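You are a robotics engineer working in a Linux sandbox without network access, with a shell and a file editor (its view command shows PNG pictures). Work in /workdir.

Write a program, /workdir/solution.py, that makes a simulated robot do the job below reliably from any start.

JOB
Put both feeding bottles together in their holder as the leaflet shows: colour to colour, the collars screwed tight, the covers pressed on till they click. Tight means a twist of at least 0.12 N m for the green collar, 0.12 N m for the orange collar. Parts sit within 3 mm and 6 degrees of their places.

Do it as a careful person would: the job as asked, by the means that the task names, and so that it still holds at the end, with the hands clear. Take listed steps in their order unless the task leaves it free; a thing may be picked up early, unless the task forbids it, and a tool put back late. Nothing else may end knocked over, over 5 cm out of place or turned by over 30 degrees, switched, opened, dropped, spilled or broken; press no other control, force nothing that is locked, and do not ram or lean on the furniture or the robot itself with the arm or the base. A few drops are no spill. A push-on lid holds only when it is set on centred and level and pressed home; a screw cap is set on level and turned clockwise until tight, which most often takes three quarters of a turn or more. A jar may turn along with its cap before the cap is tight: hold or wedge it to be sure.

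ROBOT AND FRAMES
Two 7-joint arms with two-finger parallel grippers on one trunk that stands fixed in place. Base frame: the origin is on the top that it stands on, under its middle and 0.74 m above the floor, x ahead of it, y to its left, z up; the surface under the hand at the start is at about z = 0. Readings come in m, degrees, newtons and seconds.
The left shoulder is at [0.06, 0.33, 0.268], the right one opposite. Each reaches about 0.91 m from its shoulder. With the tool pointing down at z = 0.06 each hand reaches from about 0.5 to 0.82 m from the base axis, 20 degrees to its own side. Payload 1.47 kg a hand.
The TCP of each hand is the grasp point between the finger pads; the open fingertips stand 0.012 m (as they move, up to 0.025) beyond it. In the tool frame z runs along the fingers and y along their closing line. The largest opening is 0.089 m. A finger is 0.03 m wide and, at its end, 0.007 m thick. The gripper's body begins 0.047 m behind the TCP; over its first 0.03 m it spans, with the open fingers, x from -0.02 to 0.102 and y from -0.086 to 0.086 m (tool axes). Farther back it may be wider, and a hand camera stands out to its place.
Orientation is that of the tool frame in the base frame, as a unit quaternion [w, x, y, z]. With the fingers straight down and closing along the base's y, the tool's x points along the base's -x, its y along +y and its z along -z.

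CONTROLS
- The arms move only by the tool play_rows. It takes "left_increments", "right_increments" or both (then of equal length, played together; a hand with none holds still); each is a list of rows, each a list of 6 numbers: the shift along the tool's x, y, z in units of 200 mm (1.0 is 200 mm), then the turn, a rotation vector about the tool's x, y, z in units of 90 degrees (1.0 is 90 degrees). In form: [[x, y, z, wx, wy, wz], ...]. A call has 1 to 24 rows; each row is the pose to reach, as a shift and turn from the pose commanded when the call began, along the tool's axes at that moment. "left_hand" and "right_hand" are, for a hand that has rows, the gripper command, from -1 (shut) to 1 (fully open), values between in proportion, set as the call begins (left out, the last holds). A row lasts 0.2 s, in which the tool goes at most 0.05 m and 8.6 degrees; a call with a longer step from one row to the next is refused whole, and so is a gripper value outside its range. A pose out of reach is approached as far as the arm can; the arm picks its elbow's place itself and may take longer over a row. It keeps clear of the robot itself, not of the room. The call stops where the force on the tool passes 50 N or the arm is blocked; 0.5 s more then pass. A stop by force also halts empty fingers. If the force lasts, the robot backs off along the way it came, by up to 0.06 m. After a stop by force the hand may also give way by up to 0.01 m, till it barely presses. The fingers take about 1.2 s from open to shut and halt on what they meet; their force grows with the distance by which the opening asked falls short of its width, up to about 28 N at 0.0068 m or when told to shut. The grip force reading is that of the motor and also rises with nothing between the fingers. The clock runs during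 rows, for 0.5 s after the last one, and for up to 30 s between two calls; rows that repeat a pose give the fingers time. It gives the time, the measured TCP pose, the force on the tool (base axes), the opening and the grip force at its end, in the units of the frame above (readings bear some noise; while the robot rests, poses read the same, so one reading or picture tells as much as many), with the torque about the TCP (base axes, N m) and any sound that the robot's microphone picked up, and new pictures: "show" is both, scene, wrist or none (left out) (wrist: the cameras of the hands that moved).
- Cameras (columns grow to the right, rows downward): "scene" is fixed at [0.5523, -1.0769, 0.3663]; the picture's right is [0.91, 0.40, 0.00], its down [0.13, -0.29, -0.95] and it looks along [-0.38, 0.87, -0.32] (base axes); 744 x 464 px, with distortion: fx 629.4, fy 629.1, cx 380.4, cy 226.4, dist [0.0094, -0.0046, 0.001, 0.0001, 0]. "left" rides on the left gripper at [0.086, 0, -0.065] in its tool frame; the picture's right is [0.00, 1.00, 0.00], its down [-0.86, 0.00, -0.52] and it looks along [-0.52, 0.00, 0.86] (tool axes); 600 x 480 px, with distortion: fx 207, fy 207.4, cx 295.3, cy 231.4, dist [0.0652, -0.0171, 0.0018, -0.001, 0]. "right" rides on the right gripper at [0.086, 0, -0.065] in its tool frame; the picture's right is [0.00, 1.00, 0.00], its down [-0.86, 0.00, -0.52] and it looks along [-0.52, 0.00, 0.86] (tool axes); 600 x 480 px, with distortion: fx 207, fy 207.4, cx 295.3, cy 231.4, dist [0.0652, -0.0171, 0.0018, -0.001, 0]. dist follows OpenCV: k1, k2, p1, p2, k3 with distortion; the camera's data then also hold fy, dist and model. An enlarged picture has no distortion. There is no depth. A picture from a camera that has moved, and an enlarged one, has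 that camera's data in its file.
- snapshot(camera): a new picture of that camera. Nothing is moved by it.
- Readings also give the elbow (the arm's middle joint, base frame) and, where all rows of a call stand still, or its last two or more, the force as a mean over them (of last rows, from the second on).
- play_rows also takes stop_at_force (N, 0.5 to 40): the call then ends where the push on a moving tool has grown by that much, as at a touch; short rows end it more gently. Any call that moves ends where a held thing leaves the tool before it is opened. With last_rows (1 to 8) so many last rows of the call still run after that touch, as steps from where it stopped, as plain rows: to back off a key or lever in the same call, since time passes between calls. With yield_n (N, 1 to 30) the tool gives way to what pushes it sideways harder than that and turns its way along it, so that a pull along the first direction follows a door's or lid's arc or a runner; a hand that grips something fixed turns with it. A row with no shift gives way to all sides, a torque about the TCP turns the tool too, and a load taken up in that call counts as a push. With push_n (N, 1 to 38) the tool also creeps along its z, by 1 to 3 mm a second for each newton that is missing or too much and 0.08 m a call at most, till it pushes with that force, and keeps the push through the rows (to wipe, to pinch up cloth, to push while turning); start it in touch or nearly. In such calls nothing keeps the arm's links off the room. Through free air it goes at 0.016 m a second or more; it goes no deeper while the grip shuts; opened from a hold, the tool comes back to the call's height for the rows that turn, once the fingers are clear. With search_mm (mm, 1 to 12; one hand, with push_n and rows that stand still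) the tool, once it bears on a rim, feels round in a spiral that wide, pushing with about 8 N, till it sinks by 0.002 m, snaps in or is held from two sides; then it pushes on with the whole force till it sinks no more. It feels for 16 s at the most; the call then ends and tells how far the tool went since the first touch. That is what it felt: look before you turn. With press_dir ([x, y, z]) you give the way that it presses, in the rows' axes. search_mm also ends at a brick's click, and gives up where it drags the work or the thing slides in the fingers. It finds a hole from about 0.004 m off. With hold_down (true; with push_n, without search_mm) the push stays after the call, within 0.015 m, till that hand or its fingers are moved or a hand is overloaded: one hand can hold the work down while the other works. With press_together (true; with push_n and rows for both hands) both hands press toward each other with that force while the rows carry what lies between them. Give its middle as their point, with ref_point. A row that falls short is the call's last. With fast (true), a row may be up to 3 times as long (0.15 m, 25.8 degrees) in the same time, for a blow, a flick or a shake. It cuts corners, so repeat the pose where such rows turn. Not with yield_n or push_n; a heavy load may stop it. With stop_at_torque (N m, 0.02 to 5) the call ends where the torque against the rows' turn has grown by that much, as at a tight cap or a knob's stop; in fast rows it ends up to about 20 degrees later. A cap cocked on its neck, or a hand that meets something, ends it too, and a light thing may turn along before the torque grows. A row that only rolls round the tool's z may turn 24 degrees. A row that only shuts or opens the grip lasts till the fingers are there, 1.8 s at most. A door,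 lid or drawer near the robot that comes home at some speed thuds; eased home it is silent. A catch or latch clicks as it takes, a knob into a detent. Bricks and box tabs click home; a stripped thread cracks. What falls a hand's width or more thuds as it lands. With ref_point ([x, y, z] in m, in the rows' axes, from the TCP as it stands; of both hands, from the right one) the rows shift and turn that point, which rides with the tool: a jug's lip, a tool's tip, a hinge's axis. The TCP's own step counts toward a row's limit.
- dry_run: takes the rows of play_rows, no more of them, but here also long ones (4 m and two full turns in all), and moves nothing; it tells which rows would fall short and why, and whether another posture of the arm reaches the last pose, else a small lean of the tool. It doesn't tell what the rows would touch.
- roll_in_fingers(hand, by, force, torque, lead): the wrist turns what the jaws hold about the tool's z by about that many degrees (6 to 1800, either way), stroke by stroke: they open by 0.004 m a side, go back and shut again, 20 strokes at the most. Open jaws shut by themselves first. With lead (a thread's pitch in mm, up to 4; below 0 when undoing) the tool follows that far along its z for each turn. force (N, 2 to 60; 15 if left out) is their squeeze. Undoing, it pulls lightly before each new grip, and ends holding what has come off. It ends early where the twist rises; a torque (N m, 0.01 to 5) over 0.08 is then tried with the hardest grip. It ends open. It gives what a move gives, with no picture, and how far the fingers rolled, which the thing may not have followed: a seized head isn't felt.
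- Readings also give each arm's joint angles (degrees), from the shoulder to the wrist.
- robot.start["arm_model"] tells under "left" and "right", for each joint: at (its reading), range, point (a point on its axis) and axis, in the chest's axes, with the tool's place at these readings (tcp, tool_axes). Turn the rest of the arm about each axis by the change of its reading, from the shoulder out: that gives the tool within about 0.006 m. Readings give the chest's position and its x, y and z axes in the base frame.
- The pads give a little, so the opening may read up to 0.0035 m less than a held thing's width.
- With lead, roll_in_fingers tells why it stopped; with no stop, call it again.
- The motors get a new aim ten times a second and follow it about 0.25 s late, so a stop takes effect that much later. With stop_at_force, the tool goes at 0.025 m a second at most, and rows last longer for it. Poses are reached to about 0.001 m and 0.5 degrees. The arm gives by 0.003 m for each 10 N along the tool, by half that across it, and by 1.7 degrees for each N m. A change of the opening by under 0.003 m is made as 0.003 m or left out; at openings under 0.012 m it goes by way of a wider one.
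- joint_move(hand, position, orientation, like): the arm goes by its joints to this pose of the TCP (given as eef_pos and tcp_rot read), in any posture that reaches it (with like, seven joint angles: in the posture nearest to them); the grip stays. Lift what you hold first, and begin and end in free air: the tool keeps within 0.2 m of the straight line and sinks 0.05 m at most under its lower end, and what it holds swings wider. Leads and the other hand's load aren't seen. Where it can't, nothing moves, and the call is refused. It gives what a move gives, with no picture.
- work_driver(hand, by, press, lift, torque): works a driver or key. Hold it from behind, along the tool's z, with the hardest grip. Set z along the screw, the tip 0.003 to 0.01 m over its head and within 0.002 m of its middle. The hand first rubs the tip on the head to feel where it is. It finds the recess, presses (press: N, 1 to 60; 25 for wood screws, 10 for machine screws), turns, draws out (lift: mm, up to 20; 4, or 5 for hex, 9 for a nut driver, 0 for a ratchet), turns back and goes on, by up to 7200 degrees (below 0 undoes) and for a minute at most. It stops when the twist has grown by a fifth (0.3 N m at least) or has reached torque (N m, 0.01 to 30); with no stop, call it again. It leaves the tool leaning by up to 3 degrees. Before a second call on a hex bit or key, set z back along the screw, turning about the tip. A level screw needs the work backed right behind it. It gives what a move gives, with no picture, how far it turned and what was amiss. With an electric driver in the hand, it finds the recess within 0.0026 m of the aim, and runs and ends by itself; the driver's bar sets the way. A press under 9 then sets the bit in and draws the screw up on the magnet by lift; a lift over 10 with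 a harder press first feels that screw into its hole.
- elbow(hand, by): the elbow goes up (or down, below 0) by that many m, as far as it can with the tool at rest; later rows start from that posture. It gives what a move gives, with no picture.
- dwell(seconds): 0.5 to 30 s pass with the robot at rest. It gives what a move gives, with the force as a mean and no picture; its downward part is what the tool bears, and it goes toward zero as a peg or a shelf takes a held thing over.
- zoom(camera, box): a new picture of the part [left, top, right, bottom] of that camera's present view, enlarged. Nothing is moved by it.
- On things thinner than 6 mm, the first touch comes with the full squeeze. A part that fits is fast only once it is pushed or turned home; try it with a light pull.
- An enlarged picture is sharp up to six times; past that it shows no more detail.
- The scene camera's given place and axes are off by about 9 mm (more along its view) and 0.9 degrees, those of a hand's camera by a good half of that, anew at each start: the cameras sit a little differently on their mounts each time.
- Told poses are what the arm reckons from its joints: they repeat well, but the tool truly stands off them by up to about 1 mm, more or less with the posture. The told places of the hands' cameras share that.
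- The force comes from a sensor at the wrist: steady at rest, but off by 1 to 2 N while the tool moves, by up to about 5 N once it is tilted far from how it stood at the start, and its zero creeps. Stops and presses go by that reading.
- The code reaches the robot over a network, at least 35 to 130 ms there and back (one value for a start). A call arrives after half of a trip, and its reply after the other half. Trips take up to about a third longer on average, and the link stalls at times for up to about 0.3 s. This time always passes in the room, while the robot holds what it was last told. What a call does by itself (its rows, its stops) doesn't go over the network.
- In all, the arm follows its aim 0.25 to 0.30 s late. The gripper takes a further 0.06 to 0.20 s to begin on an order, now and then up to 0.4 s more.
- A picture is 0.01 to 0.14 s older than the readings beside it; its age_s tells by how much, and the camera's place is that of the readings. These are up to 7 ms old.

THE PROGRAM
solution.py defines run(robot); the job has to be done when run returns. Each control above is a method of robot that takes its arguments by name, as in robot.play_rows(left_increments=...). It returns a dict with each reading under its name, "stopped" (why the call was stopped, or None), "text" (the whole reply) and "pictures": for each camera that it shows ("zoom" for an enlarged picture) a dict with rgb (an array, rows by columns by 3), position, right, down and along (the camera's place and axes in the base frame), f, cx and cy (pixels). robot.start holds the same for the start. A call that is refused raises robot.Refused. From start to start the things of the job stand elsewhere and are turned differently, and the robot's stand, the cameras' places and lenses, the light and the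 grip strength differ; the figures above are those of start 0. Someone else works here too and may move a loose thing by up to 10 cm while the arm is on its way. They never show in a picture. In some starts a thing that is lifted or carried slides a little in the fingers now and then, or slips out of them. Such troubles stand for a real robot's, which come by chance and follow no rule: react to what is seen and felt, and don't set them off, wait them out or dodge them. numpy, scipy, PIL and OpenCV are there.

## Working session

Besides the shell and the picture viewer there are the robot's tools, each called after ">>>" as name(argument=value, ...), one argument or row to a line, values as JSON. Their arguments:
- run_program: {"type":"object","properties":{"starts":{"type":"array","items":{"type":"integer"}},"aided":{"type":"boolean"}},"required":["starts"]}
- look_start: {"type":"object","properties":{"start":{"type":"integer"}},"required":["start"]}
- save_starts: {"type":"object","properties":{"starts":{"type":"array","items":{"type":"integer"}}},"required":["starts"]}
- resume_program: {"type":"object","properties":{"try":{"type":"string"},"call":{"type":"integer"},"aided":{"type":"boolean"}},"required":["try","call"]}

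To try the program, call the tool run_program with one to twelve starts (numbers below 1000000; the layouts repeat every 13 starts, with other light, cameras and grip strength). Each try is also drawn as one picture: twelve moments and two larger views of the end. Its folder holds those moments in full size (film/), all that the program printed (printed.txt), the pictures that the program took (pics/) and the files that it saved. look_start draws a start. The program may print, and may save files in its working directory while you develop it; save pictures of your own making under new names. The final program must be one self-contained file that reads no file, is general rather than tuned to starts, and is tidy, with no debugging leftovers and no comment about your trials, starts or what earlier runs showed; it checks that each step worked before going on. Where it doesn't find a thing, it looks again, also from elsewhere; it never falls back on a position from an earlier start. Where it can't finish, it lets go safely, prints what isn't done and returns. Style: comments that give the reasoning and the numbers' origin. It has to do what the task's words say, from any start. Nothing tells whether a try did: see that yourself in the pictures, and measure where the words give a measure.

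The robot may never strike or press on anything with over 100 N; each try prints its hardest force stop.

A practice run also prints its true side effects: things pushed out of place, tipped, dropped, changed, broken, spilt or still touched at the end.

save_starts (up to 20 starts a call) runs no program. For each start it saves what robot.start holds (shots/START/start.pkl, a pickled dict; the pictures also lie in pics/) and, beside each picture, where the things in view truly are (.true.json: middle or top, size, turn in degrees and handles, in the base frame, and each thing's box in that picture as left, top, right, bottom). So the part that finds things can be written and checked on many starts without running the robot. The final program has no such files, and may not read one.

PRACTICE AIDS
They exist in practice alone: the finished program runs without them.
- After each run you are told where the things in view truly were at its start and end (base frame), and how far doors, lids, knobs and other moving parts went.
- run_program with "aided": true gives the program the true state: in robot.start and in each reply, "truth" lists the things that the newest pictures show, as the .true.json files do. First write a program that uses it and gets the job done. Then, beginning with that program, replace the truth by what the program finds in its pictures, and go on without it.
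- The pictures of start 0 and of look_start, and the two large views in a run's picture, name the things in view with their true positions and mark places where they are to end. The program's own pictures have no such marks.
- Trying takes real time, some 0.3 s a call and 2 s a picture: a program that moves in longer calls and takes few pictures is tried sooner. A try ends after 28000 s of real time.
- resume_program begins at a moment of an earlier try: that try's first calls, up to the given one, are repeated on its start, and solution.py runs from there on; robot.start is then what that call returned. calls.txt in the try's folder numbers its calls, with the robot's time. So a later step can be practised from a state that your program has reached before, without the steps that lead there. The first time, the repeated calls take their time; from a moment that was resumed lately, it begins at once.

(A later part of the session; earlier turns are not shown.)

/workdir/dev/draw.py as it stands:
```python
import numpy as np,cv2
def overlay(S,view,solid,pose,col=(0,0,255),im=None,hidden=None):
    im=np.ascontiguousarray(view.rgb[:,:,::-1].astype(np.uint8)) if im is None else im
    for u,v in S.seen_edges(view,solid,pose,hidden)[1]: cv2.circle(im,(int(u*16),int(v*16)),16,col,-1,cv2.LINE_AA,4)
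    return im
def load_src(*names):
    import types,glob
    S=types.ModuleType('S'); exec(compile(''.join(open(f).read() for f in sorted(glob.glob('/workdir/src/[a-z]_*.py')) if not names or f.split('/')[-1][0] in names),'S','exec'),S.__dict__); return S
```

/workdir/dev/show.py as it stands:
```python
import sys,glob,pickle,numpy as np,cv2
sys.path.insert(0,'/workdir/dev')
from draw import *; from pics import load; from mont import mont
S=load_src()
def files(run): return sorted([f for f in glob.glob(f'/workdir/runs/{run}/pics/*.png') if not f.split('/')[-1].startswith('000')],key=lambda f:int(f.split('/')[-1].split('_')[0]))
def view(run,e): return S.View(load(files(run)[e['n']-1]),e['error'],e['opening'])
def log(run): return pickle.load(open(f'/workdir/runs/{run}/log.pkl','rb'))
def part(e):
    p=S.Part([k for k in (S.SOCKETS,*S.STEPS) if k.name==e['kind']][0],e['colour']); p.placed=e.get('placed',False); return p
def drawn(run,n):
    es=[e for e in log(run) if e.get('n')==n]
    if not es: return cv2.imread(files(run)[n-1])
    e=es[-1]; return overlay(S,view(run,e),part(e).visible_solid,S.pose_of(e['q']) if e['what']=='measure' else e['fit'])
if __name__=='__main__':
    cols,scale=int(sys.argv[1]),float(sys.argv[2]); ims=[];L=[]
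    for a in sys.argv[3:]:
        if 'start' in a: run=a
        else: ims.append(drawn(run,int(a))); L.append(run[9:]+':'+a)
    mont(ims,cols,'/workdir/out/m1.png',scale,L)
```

```bash
cd /workdir; grep -v "dry:" runs/031_start69/log.txt | grep -vE "\[[0-9]+, 1.0\]" | cut -c1-200 | head -44; echo; grep -v "dry:" runs/032_start74/log.txt | grep -vE "\[[0-9]+, 1.0\]" | grep -vE "^    #.*(\[\]|\[[0-9]\]) " | cut -c1-200 | head -64
```

```text
look_round  #172
    #173 t=227.5 [2] p=[ 382.7 -303.1  340. ] tw=0 ln=0.2 F=[-0.3, 0.0, -0.5] T=-0.01 w=88.8 g=0.0 e=547  
    #174 t=229.4 [] p=[ 386.8 -480.8  360.1] tw=-0 ln=0.0 F=[-0.1, 0.2, -0.4] T=0.0 w=88.8 g=0.0 e=559  
  found ['socg [215, -242]', 'soco [282, -329]', 'teag [158, -150]', 'teao [260, -461]', 'colg [11, -91]', 'colo [399, -518]', 'covg [112, -13]', 'covo [444, -427]'] missing ['vent tube of the orange 
search_for vent tube of the orange bottle #184
  inspect vent tube of the orange bottle pics[6, 7] at [ 260. -280.   30.] -> mid [ 225.9 -295.9   17.7] tilt 78 to 22 s=0.51 4s true [ 227. -296.   17.] tilt 78
drag_out vent tube of the orange bottle #193
    #197 t=260.0 [6, -1.0] p=[ 262.3 -273.8  165.7] tw=-45 ln=40.1 F=[-0.1, -0.7, 0.3] T=-0.03 w=0.0 g=22.5 e=523  
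    #198 t=261.4 [4] p=[ 261.6 -273.3   81.6] tw=-46 ln=40.1 F=[-0.1, -0.7, 0.6] T=-0.03 w=0.0 g=23.3 e=542  
    #199 t=263.1 [4, 3] p=[ 262.7 -274.5   63.9] tw=-45 ln=39.9 F=[-0.3, -1.0, 0.7] T=-0.03 w=0.0 g=22.6 e=544 ['stopped in row 4 (right hand): the force on the tool changed by as much as was asked; t
    #200 t=268.1 [22, 4] p=[ 315.3 -244.3   53.6] tw=-49 ln=39.9 F=[0.4, -0.5, 0.4] T=-0.07 w=0.0 g=22.3 e=518  
    #201 t=269.8 [5] p=[ 314.8 -244.7  153.4] tw=-48 ln=39.8 F=[-0.2, -0.3, 0.0] T=-0.01 w=0.0 g=22.8 e=547  
  inspect vent tube of the orange bottle pics[8, 9] at [ 297.  -260.3   24.9] -> mid [ 225.4 -295.2   18. ] tilt 77 to 22 s=0.41 6s true [ 227. -297.   17.] tilt 77
drag_out vent tube of the orange bottle #210
    #215 t=288.8 [5, -1.0] p=[ 257.9 -269.4  169.8] tw=-54 ln=44.5 F=[-0.3, -0.7, 0.0] T=-0.05 w=0.0 g=20.1 e=562  
    #216 t=290.2 [4] p=[ 256.4 -269.3   85.7] tw=-54 ln=45.1 F=[-0.4, -0.9, 0.5] T=-0.07 w=0.0 g=20.8 e=557  
    #217 t=292.0 [4, 3] p=[ 258.  -269.8   66.5] tw=-54 ln=44.5 F=[-0.1, -0.2, 1.9] T=-0.02 w=0.0 g=21.7 e=552 ['stopped in row 4 (right hand): the force on the tool changed by as much as was asked; t
    #218 t=297.0 [22, 4] p=[ 233.1 -294.1   56. ] tw=-49 ln=44.5 F=[0.2, 0.7, 3.6] T=-0.01 w=0.0 g=21.1 e=557  
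    #219 t=298.4 [4] p=[ 232.8 -294.   154.4] tw=-49 ln=44.4 F=[0.0, -0.6, 0.0] T=-0.06 w=0.0 g=21.3 e=559  
  inspect vent tube of the orange bottle pics[10, 11] at [ 238.9 -300.9   26. ] -> mid [ 225.4 -296.8   17.6] tilt 78 to 23 s=0.49 7s true [ 227. -297.   16.] tilt 77
drag_out vent tube of the orange bottle #229
    #247 t=321.5 [11, -1.0] p=[ 261.9 -274.7  166.8] tw=-45 ln=39.7 F=[0.1, -0.8, 0.1] T=-0.04 w=0.0 g=22.5 e=539  
    #248 t=322.9 [4] p=[ 260.9 -274.6   81.5] tw=-45 ln=40.3 F=[0.4, -0.4, 0.1] T=-0.05 w=0.0 g=23.1 e=559  
    #249 t=324.6 [4, 3] p=[ 262.2 -274.2   64. ] tw=-45 ln=40.1 F=[0.0, -0.7, 0.5] T=-0.03 w=0.0 g=22.5 e=561 ['stopped in row 4 (right hand): the force on the tool changed by as much as was asked; th
    #250 t=329.6 [22, 4] p=[ 295.6 -265.4   58.1] tw=-45 ln=40.1 F=[-0.1, -0.6, 0.0] T=-0.02 w=0.0 g=23.0 e=547  
    #251 t=331.1 [4] p=[ 295.6 -265.6  158.5] tw=-45 ln=40.0 F=[0.0, -0.5, 0.2] T=-0.03 w=0.0 g=23.3 e=551  
  inspect vent tube of the orange bottle pics[12, 13] at [ 282.6 -276.2   25. ] -> mid [ 224.2 -297.    17.7] tilt 77 to 23 s=0.52 6s true [ 225. -297.   16.] tilt 77
drag_out vent tube of the orange bottle #261
    #268 t=351.2 [12, -1.0] p=[ 256.9 -283.2  168.3] tw=92 ln=20.0 F=[0.2, -0.7, 0.2] T=-0.04 w=0.0 g=20.7 e=540  
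    #269 t=352.6 [4] p=[ 256.4 -283.    84. ] tw=92 ln=20.2 F=[-0.4, -0.6, -0.4] T=-0.03 w=0.0 g=21.1 e=558  
    #270 t=354.0 [4, 3] p=[ 257.3 -282.9   64.5] tw=92 ln=20.1 F=[-0.6, -0.3, 0.8] T=-0.01 w=0.0 g=20.8 e=562  
    #271 t=359.1 [22, 4] p=[ 315.1 -267.6   52.4] tw=91 ln=20.1 F=[-0.2, -0.2, -0.1] T=-0.01 w=0.0 g=20.5 e=564  
    #272 t=360.7 [5] p=[ 314.1 -267.8  152.7] tw=91 ln=19.5 F=[0.0, -0.1, -0.3] T=-0.01 w=0.0 g=20.5 e=562  
  inspect: nothing at [ 299.4 -271.6   25.5] [14, 15] [([0.217, -0.241, 0.083], 0), ([0.223, -0.297, 0.016], 77)]
  TROUBLE the vent tube of the orange bottle is not where it was let go
    #279 t=369.6 [] p=[ 300.2 -271.   199.7] tw=-70 ln=0.1 F=[0.0, -0.1, -0.6] T=0.0 w=88.8 g=0.1 e=494  
look_round  #279
    #280 t=371.3 [5] p=[ 299.8 -271.6  340.7] tw=-70 ln=0.4 F=[-0.3, 0.1, -0.2] T=0.01 w=88.8 g=0.0 e=500  
    #281 t=373.3 [] p=[ 386.7 -482.   360.3] tw=0 ln=0.3 F=[0.1, 0.2, -0.3] T=0.0 w=88.8 g=0.1 e=559  
  found ['socg [215, -242]', 'soco [282, -329]', 'teag [158, -150]', 'teao [260, -461]', 'colg [11, -91]', 'colo [399, -518]', 'covg [112, -13]', 'covo [444, -427]'] missing ['vent tube of the orange 
search_for vent tube of the orange bottle #291
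  inspect vent tube of the orange bottle pics[21, 22] at [ 256. -280.   30.] -> mid [ 221.9 -297.    17.1] tilt 77 to 23 s=0.52 4s true [ 223. -297.   16.] tilt 77
drag_out vent tube of the orange bottle #298
    #301 t=402.3 [3, -1.0] p=[ 252.5 -283.9  167.2] tw=-43 ln=0.1 F=[-0.3, 0.0, -0.9] T=0.01 w=15.1 g=1.8 e=434  

look_round  #199
  found ['socg [181, -266]', 'soco [260, -343]', 'veno [301, -245]', 'teag [104, -198]', 'teao [184, -400]', 'colg [-89, -280]', 'colo [335, -609]', 'covg [18, -157]', 'covo [312, -453]'] missing ['ve
search_for vent tube of the green bottle #211
  inspect vent tube of the green bottle pics[6, 7] at [ 220. -292.   20.] -> mid [ 219.8 -260.3   16.7] tilt 77 to -92 s=0.60 3s true [ 220. -259.   17.] tilt 77
drag_out vent tube of the green bottle #217
    #220 t=253.7 [3, -1.0] p=[ 221.2 -304.   169.4] tw=-97 ln=22.2 F=[1.1, 0.2, 0.0] T=-0.01 w=17.7 g=1.4 e=451  
    #222 t=256.9 [4, 3] p=[ 221.8 -304.4   68.6] tw=-98 ln=22.3 F=[0.5, 0.6, 1.5] T=-0.01 w=0.0 g=22.8 e=487 ['stopped in row 4 (right hand): the force on the tool changed by as much as was asked; the
    #223 t=261.9 [22, 4] p=[ 254.9 -295.5   63.3] tw=-98 ln=22.3 F=[1.0, -0.5, 1.5] T=0.0 w=0.0 g=22.5 e=508  
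  inspect vent tube of the green bottle pics[8, 9] at [ 244.  -288.1   24.5] -> mid [ 230.1 -258.5   16.5] tilt 77 to -79 s=0.61 3s true [ 230. -258.   16.] tilt 76
drag_out vent tube of the green bottle #231
    #234 t=281.3 [10, -1.0] p=[ 238.2 -291.3  167.4] tw=63 ln=19.7 F=[0.9, 0.2, 0.1] T=0.01 w=0.0 g=20.6 e=461  
    #236 t=284.6 [5, 3] p=[ 238.4 -291.8   66.2] tw=63 ln=19.7 F=[0.5, 0.2, 1.4] T=0.02 w=0.0 g=20.0 e=500 ['stopped in row 5 (right hand): the force on the tool changed by as much as was asked; the c
    #237 t=289.6 [22, 4] p=[ 269.  -274.1   64. ] tw=60 ln=19.6 F=[1.1, -0.3, 2.2] T=0.0 w=0.0 g=22.2 e=520  
  inspect vent tube of the green bottle pics[10, 11] at [ 259.5 -279.2   24.7] -> mid [ 239.3 -252.7   15.7] tilt 76 to -65 s=0.62 3s true [ 239. -252.   16.] tilt 76
drag_out vent tube of the green bottle #245
    #248 t=307.4 [14, -1.0] p=[ 244.2 -274.5  169.5] tw=17 ln=49.9 F=[1.4, 0.2, -0.6] T=-0.17 w=0.0 g=21.4 e=524  
    #250 t=310.7 [5, 3] p=[ 244.8 -274.7   67.9] tw=17 ln=50.0 F=[1.7, 0.1, -0.1] T=-0.18 w=0.0 g=22.0 e=560 ['stopped in row 5 (right hand): the force on the tool changed by as much as was asked; the
    #251 t=315.8 [22, 4] p=[ 228.3 -216.3   53.2] tw=-0 ln=49.7 F=[1.1, -1.0, 0.9] T=-0.19 w=0.0 g=22.0 e=548  
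  inspect vent tube of the green bottle pics[12, 13] at [ 242.  -240.5   24.5] -> mid [ 239.7 -252.5   16.3] tilt 76 to -65 s=0.62 6s true [ 239. -252.   16.] tilt 76
drag_out vent tube of the green bottle #258
    #261 t=335.7 [11, -1.0] p=[ 255.  -283.2  168.5] tw=62 ln=20.1 F=[0.7, 0.0, 0.2] T=0.01 w=0.0 g=22.8 e=532  
    #263 t=339.0 [4, 3] p=[ 254.9 -282.8   66.3] tw=62 ln=19.9 F=[0.2, 0.0, 1.8] T=0.0 w=0.0 g=22.6 e=559 ['stopped in row 4 (right hand): the force on the tool changed by as much as was asked; the co
    #264 t=344.0 [22, 4] p=[ 289.7 -282.4   63.7] tw=64 ln=19.9 F=[0.8, -0.4, 1.0] T=-0.02 w=0.0 g=21.8 e=564  
  inspect vent tube of the green bottle pics[14, 15] at [ 280.2 -283.7   25.1] -> mid [ 257.6 -242.2   16.4] tilt 84 to -64 s=0.58 6s true [ 257. -241.   17.] tilt 84
drag_out vent tube of the green bottle #273
    #276 t=363.9 [7, -1.0] p=[ 268.2 -283.9  164.2] tw=34 ln=22.9 F=[0.7, -0.1, 0.5] T=0.0 w=0.0 g=22.9 e=548  
    #278 t=367.0 [4, 3] p=[ 268.5 -283.6   63.6] tw=35 ln=22.2 F=[0.5, 0.1, 0.6] T=0.02 w=0.0 g=22.8 e=564 ['stopped in row 4 (right hand): the force on the tool changed by as much as was asked; the c
    #279 t=372.0 [22, 4] p=[ 226.3 -241.2   45.5] tw=19 ln=22.1 F=[2.8, -0.2, 1.5] T=0.01 w=0.0 g=22.9 e=562  
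  inspect vent tube of the green bottle pics[16, 17] at [ 241.5 -241.9   20.1] -> mid [ 258.9 -240.4    8.6] tilt 78 to -67 s=0.44 6s true [ 259. -239.   15.] tilt 86
drag_out vent tube of the green bottle #286
    #289 t=390.4 [10, -1.0] p=[ 273.3 -284.3  160.2] tw=25 ln=44.6 F=[0.5, 0.3, 0.7] T=0.03 w=0.0 g=22.2 e=565  
    #291 t=393.3 [4, 3] p=[ 273.8 -284.    56.8] tw=25 ln=44.6 F=[0.4, 0.3, 0.9] T=0.04 w=0.0 g=23.0 e=554  
    #292 t=398.3 [22, 4] p=[ 326.1 -314.4   46.8] tw=34 ln=44.6 F=[0.6, 0.1, 0.6] T=0.04 w=0.0 g=22.6 e=535  
  inspect vent tube of the green bottle pics[18, 19] at [ 311.6 -294.7   16.3] -> mid [ 260.9 -241.2   15.2] tilt 86 to -65 s=0.56 5s true [ 261. -240.   15.] tilt 87
drag_out vent tube of the green bottle #299
    #302 t=417.7 [9, -1.0] p=[ 271.  -282.9  162.2] tw=34 ln=22.4 F=[0.8, -0.3, 0.4] T=0.0 w=0.0 g=23.0 e=549  
    #304 t=420.9 [4, 3] p=[ 270.2 -283.    60.6] tw=34 ln=22.2 F=[0.5, -0.1, 0.8] T=-0.01 w=0.0 g=22.8 e=565 ['stopped in row 4 (right hand): the force on the tool changed by as much as was asked; the
    #305 t=425.9 [22, 4] p=[ 246.3 -258.9   41.3] tw=26 ln=22.2 F=[0.8, -0.5, 0.1] T=-0.02 w=0.0 g=22.7 e=565  
  inspect vent tube of the green bottle pics[20, 21] at [ 257.4 -254.6   17.8] -> mid [ 261.1 -240.9   10.6] tilt 79 to -65 s=0.47 7s true [ 261. -240.   15.] tilt 87
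drag_out vent tube of the green bottle #312
    #315 t=445.4 [6, -1.0] p=[ 262.5 -264.5  160.6] tw=-6 ln=41.0 F=[1.6, -0.1, -0.7] T=-0.18 w=0.0 g=23.1 e=522  
    #317 t=448.3 [5, 3] p=[ 263.1 -263.6   66.6] tw=-7 ln=41.3 F=[1.4, -0.1, -0.6] T=-0.17 w=0.0 g=22.6 e=552 ['stopped in row 4 (right hand): the force on the tool changed by as much as was asked; th
    #318 t=453.4 [22, 4] p=[ 229.1 -254.6   48.2] tw=-13 ln=41.3 F=[1.8, -0.3, -0.4] T=-0.19 w=0.0 g=23.0 e=554  
  inspect vent tube of the green bottle pics[22, 23] at [ 250.7 -265.5   17.5] -> mid [ 261.4 -240.5   12.7] tilt 80 to -65 s=0.47 6s true [ 261. -239.   15.] tilt 87
drag_out vent tube of the green bottle #325
    #328 t=472.7 [8, -1.0] p=[ 266.8 -277.9  162.7] tw=16 ln=9.9 F=[1.3, -0.1, -0.2] T=-0.04 w=0.0 g=22.7 e=521  
    #330 t=476.0 [5, 3] p=[ 267.4 -277.9   61. ] tw=16 ln=9.7 F=[1.2, -0.3, 0.8] T=-0.03 w=0.0 g=23.2 e=555 ['stopped in row 5 (right hand): the force on the tool changed by as much as was asked; the 
    #331 t=481.1 [22, 4] p=[ 224.8 -235.2   45.9] tw=0 ln=9.8 F=[1.4, -0.5, 0.0] T=-0.04 w=0.0 g=22.7 e=551  
  inspect vent tube of the green bottle pics[24, 25] at [ 244.4 -240.3   18.6] -> mid [ 252.6 -226.4   15.3] tilt 86 to -68 s=0.57 6s true [ 252. -225.   15.] tilt 86
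drag_out vent tube of the green bottle #338
    #341 t=500.7 [8, -1.0] p=[ 254.5 -256.4  161.7] tw=18 ln=44.6 F=[1.5, -0.1, -0.7] T=-0.16 w=0.0 g=21.5 e=521  
    #343 t=503.8 [4, 3] p=[ 254.7 -255.7   60.2] tw=17 ln=44.5 F=[1.7, -0.2, -0.2] T=-0.15 w=0.0 g=21.3 e=559 ['stopped in row 4 (right hand): the force on the tool changed by as much as was asked; th
    #344 t=508.9 [22, 4] p=[ 229.7 -230.8   41.9] tw=7 ln=44.5 F=[1.8, -0.5, -0.8] T=-0.18 w=0.0 g=21.4 e=562  
  inspect vent tube of the green bottle pics[26, 27] at [ 247.5 -240.5   17.8] -> mid [ 253.2 -225.8   10.1] tilt 85 to -68 s=0.50 6s true [ 253. -226.   15.] tilt 86
drag_out vent tube of the green bottle #351
    #354 t=527.5 [7, -1.0] p=[ 252.  -255.   155.8] tw=6 ln=41.1 F=[2.0, 0.1, -0.6] T=-0.2 w=0.0 g=16.2 e=522  
    #356 t=530.5 [4, 3] p=[ 252.2 -254.9   58.1] tw=5 ln=41.1 F=[2.2, 0.0, 0.8] T=-0.2 w=0.0 g=15.9 e=558 ['stopped in row 4 (right hand): the force on the tool changed by as much as was asked; the co
    #357 t=535.5 [22, 4] p=[ 209.9 -212.6   39.4] tw=-11 ln=41.0 F=[1.7, -0.5, -0.5] T=-0.16 w=0.0 g=15.5 e=562  
  inspect vent tube of the green bottle pics[28, 29] at [ 234.4 -226.8   13. ] -> mid [ 252.7 -224.5   10.3] tilt 86 to -69 s=0.47 6s true [ 253. -224.   15.] tilt 87
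drag_out vent tube of the green bottle #364
    #367 t=553.5 [7, -1.0] p=[ 251.8 -254.3  155.3] tw=5 ln=41.2 F=[1.6, -0.2, -0.8] T=-0.15 w=0.0 g=22.8 e=529  
    #369 t=556.6 [5, 3] p=[ 251.7 -253.8   57.9] tw=5 ln=41.1 F=[1.9, -0.4, 0.7] T=-0.19 w=0.0 g=22.5 e=561 ['stopped in row 5 (right hand): the force on the tool changed by as much as was asked; the 
    #370 t=561.6 [22, 4] p=[ 209.2 -211.8   41.6] tw=-12 ln=41.1 F=[1.9, 0.1, -1.0] T=-0.2 w=0.0 g=22.5 e=563  
  inspect vent tube of the green bottle pics[30, 31] at [ 233.5 -225.7   13. ] -> mid [ 251.7 -221.7   15. ] tilt 86 to -71 s=0.56 5s true [ 251. -221.   15.] tilt 87
```

```bash
cd /workdir; grep -v "dry:" runs/032_start74/log.txt | grep -B7 "fingers missed" | cut -c1-180 | head -30; python3 dev/show.py 4 0.55 032_start74 26 27 28 29
```

```text
  inspect vent tube of the green bottle pics[36, 37] at [ 226.7 -217.1   17.4] -> mid [ 245.8 -211.2   15.2] tilt 86 to -73 s=0.56 5s true [ 245. -210.   15.] tilt 86
pick_fallen vent tube of the green bottle #417
    #418 t=657.2 [8, 0.72] p=[ 248.3 -194.3  132.1] tw=-154 ln=30.2 F=[1.7, -0.2, -0.1] T=-0.13 w=76.2 g=0.0 e=518  
    #419 t=658.4 [3] p=[ 247.2 -193.4   71.6] tw=-154 ln=30.0 F=[1.2, -0.1, -0.2] T=-0.1 w=76.2 g=0.0 e=530  
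    #420 t=660.6 [8, 6] p=[ 247.9 -194.5   31.7] tw=-154 ln=29.9 F=[1.5, -0.1, -0.4] T=-0.1 w=76.2 g=0.1 e=527  
    #421 t=663.1 [1, -1.0] p=[ 251.9 -192.5   37.2] tw=-154 ln=29.4 F=[3.6, -1.0, 16.5] T=-0.12 w=24.1 g=28.0 e=529  
    #422 t=665.1 [1, 0.71] p=[ 252.2 -192.6   37.5] tw=-153 ln=29.4 F=[1.4, -0.4, -0.5] T=-0.12 w=76.5 g=0.1 e=529  
  TROUBLE the fingers missed the vent tube of the green bottle
--
  inspect vent tube of the green bottle pics[45, 46] at [ 219.5 -207.9   17.3] -> mid [ 243.6 -206.1   15.2] tilt 86 to -93 s=0.53 5s true [ 243. -205.   15.] tilt 87
pick_fallen vent tube of the green bottle #457
    #458 t=727.1 [6, 0.72] p=[ 237.  -190.2  132.5] tw=-87 ln=30.0 F=[1.6, -0.1, -0.7] T=-0.09 w=76.2 g=0.0 e=479  
    #459 t=728.7 [3] p=[ 237.1 -190.3   71.9] tw=-87 ln=30.0 F=[1.5, -0.4, -1.0] T=-0.08 w=76.2 g=0.2 e=537  
    #460 t=730.9 [8, 6] p=[ 236.9 -189.9   31.6] tw=-86 ln=29.8 F=[1.3, -0.3, -0.8] T=-0.07 w=76.2 g=0.1 e=557  
    #461 t=733.1 [1, -1.0] p=[ 239.3 -184.6   37.6] tw=-87 ln=29.8 F=[3.8, 3.1, 15.3] T=-0.1 w=25.2 g=27.1 e=556  
    #462 t=736.4 [1, 0.71] p=[ 240.  -181.7   41.8] tw=-87 ln=30.0 F=[1.3, -0.3, -0.7] T=-0.08 w=76.5 g=0.0 e=556  
  TROUBLE the fingers missed the vent tube of the green bottle
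--
  inspect vent tube of the green bottle pics[52, 53] at [ 236. -240.   10.] -> mid [ 238.  -207.2   14.9] tilt 86 to -91 s=0.54 3s true [ 238. -206.   15.] tilt 86
pick_fallen vent tube of the green bottle #483
    #484 t=772.4 [14, 0.72] p=[ 230.8 -191.6  131.6] tw=95 ln=29.8 F=[1.7, -0.3, -1.0] T=-0.09 w=76.2 g=0.2 e=501  
    #485 t=773.6 [3] p=[ 231.7 -190.6   72.2] tw=95 ln=30.4 F=[1.5, -0.3, -0.6] T=-0.09 w=76.2 g=0.0 e=532  
    #486 t=776.1 [9, 6] p=[ 230.7 -191.1   31.8] tw=95 ln=29.8 F=[1.6, -0.1, -0.9] T=-0.09 w=76.2 g=0.1 e=557  
    #487 t=779.1 [1, -1.0] p=[ 231.2 -187.5   36.2] tw=94 ln=29.7 F=[-0.5, -0.1, 12.3] T=-0.12 w=39.1 g=26.4 e=555  
    #488 t=780.9 [1, 0.71] p=[ 231.  -187.2   36.1] tw=94 ln=29.7 F=[1.2, -0.1, -0.9] T=-0.07 w=76.5 g=0.1 e=556  
  TROUBLE the fingers missed the vent tube of the green bottle
```

View /workdir/out/m1.png

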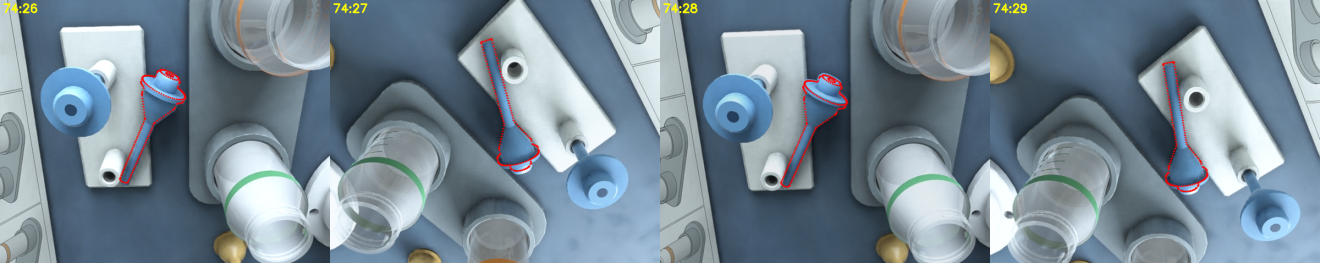

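```bash
cd /workdir; wc -l src/*.py
```

```text
   153 src/a_geometry.py
   211 src/b_vision.py
   210 src/c_search.py
   205 src/d_arm.py
   163 src/e_room.py
   351 src/f_look.py
   365 src/g_handle.py
   106 src/h_fasten.py
   122 src/i_run.py
  1886 total
```

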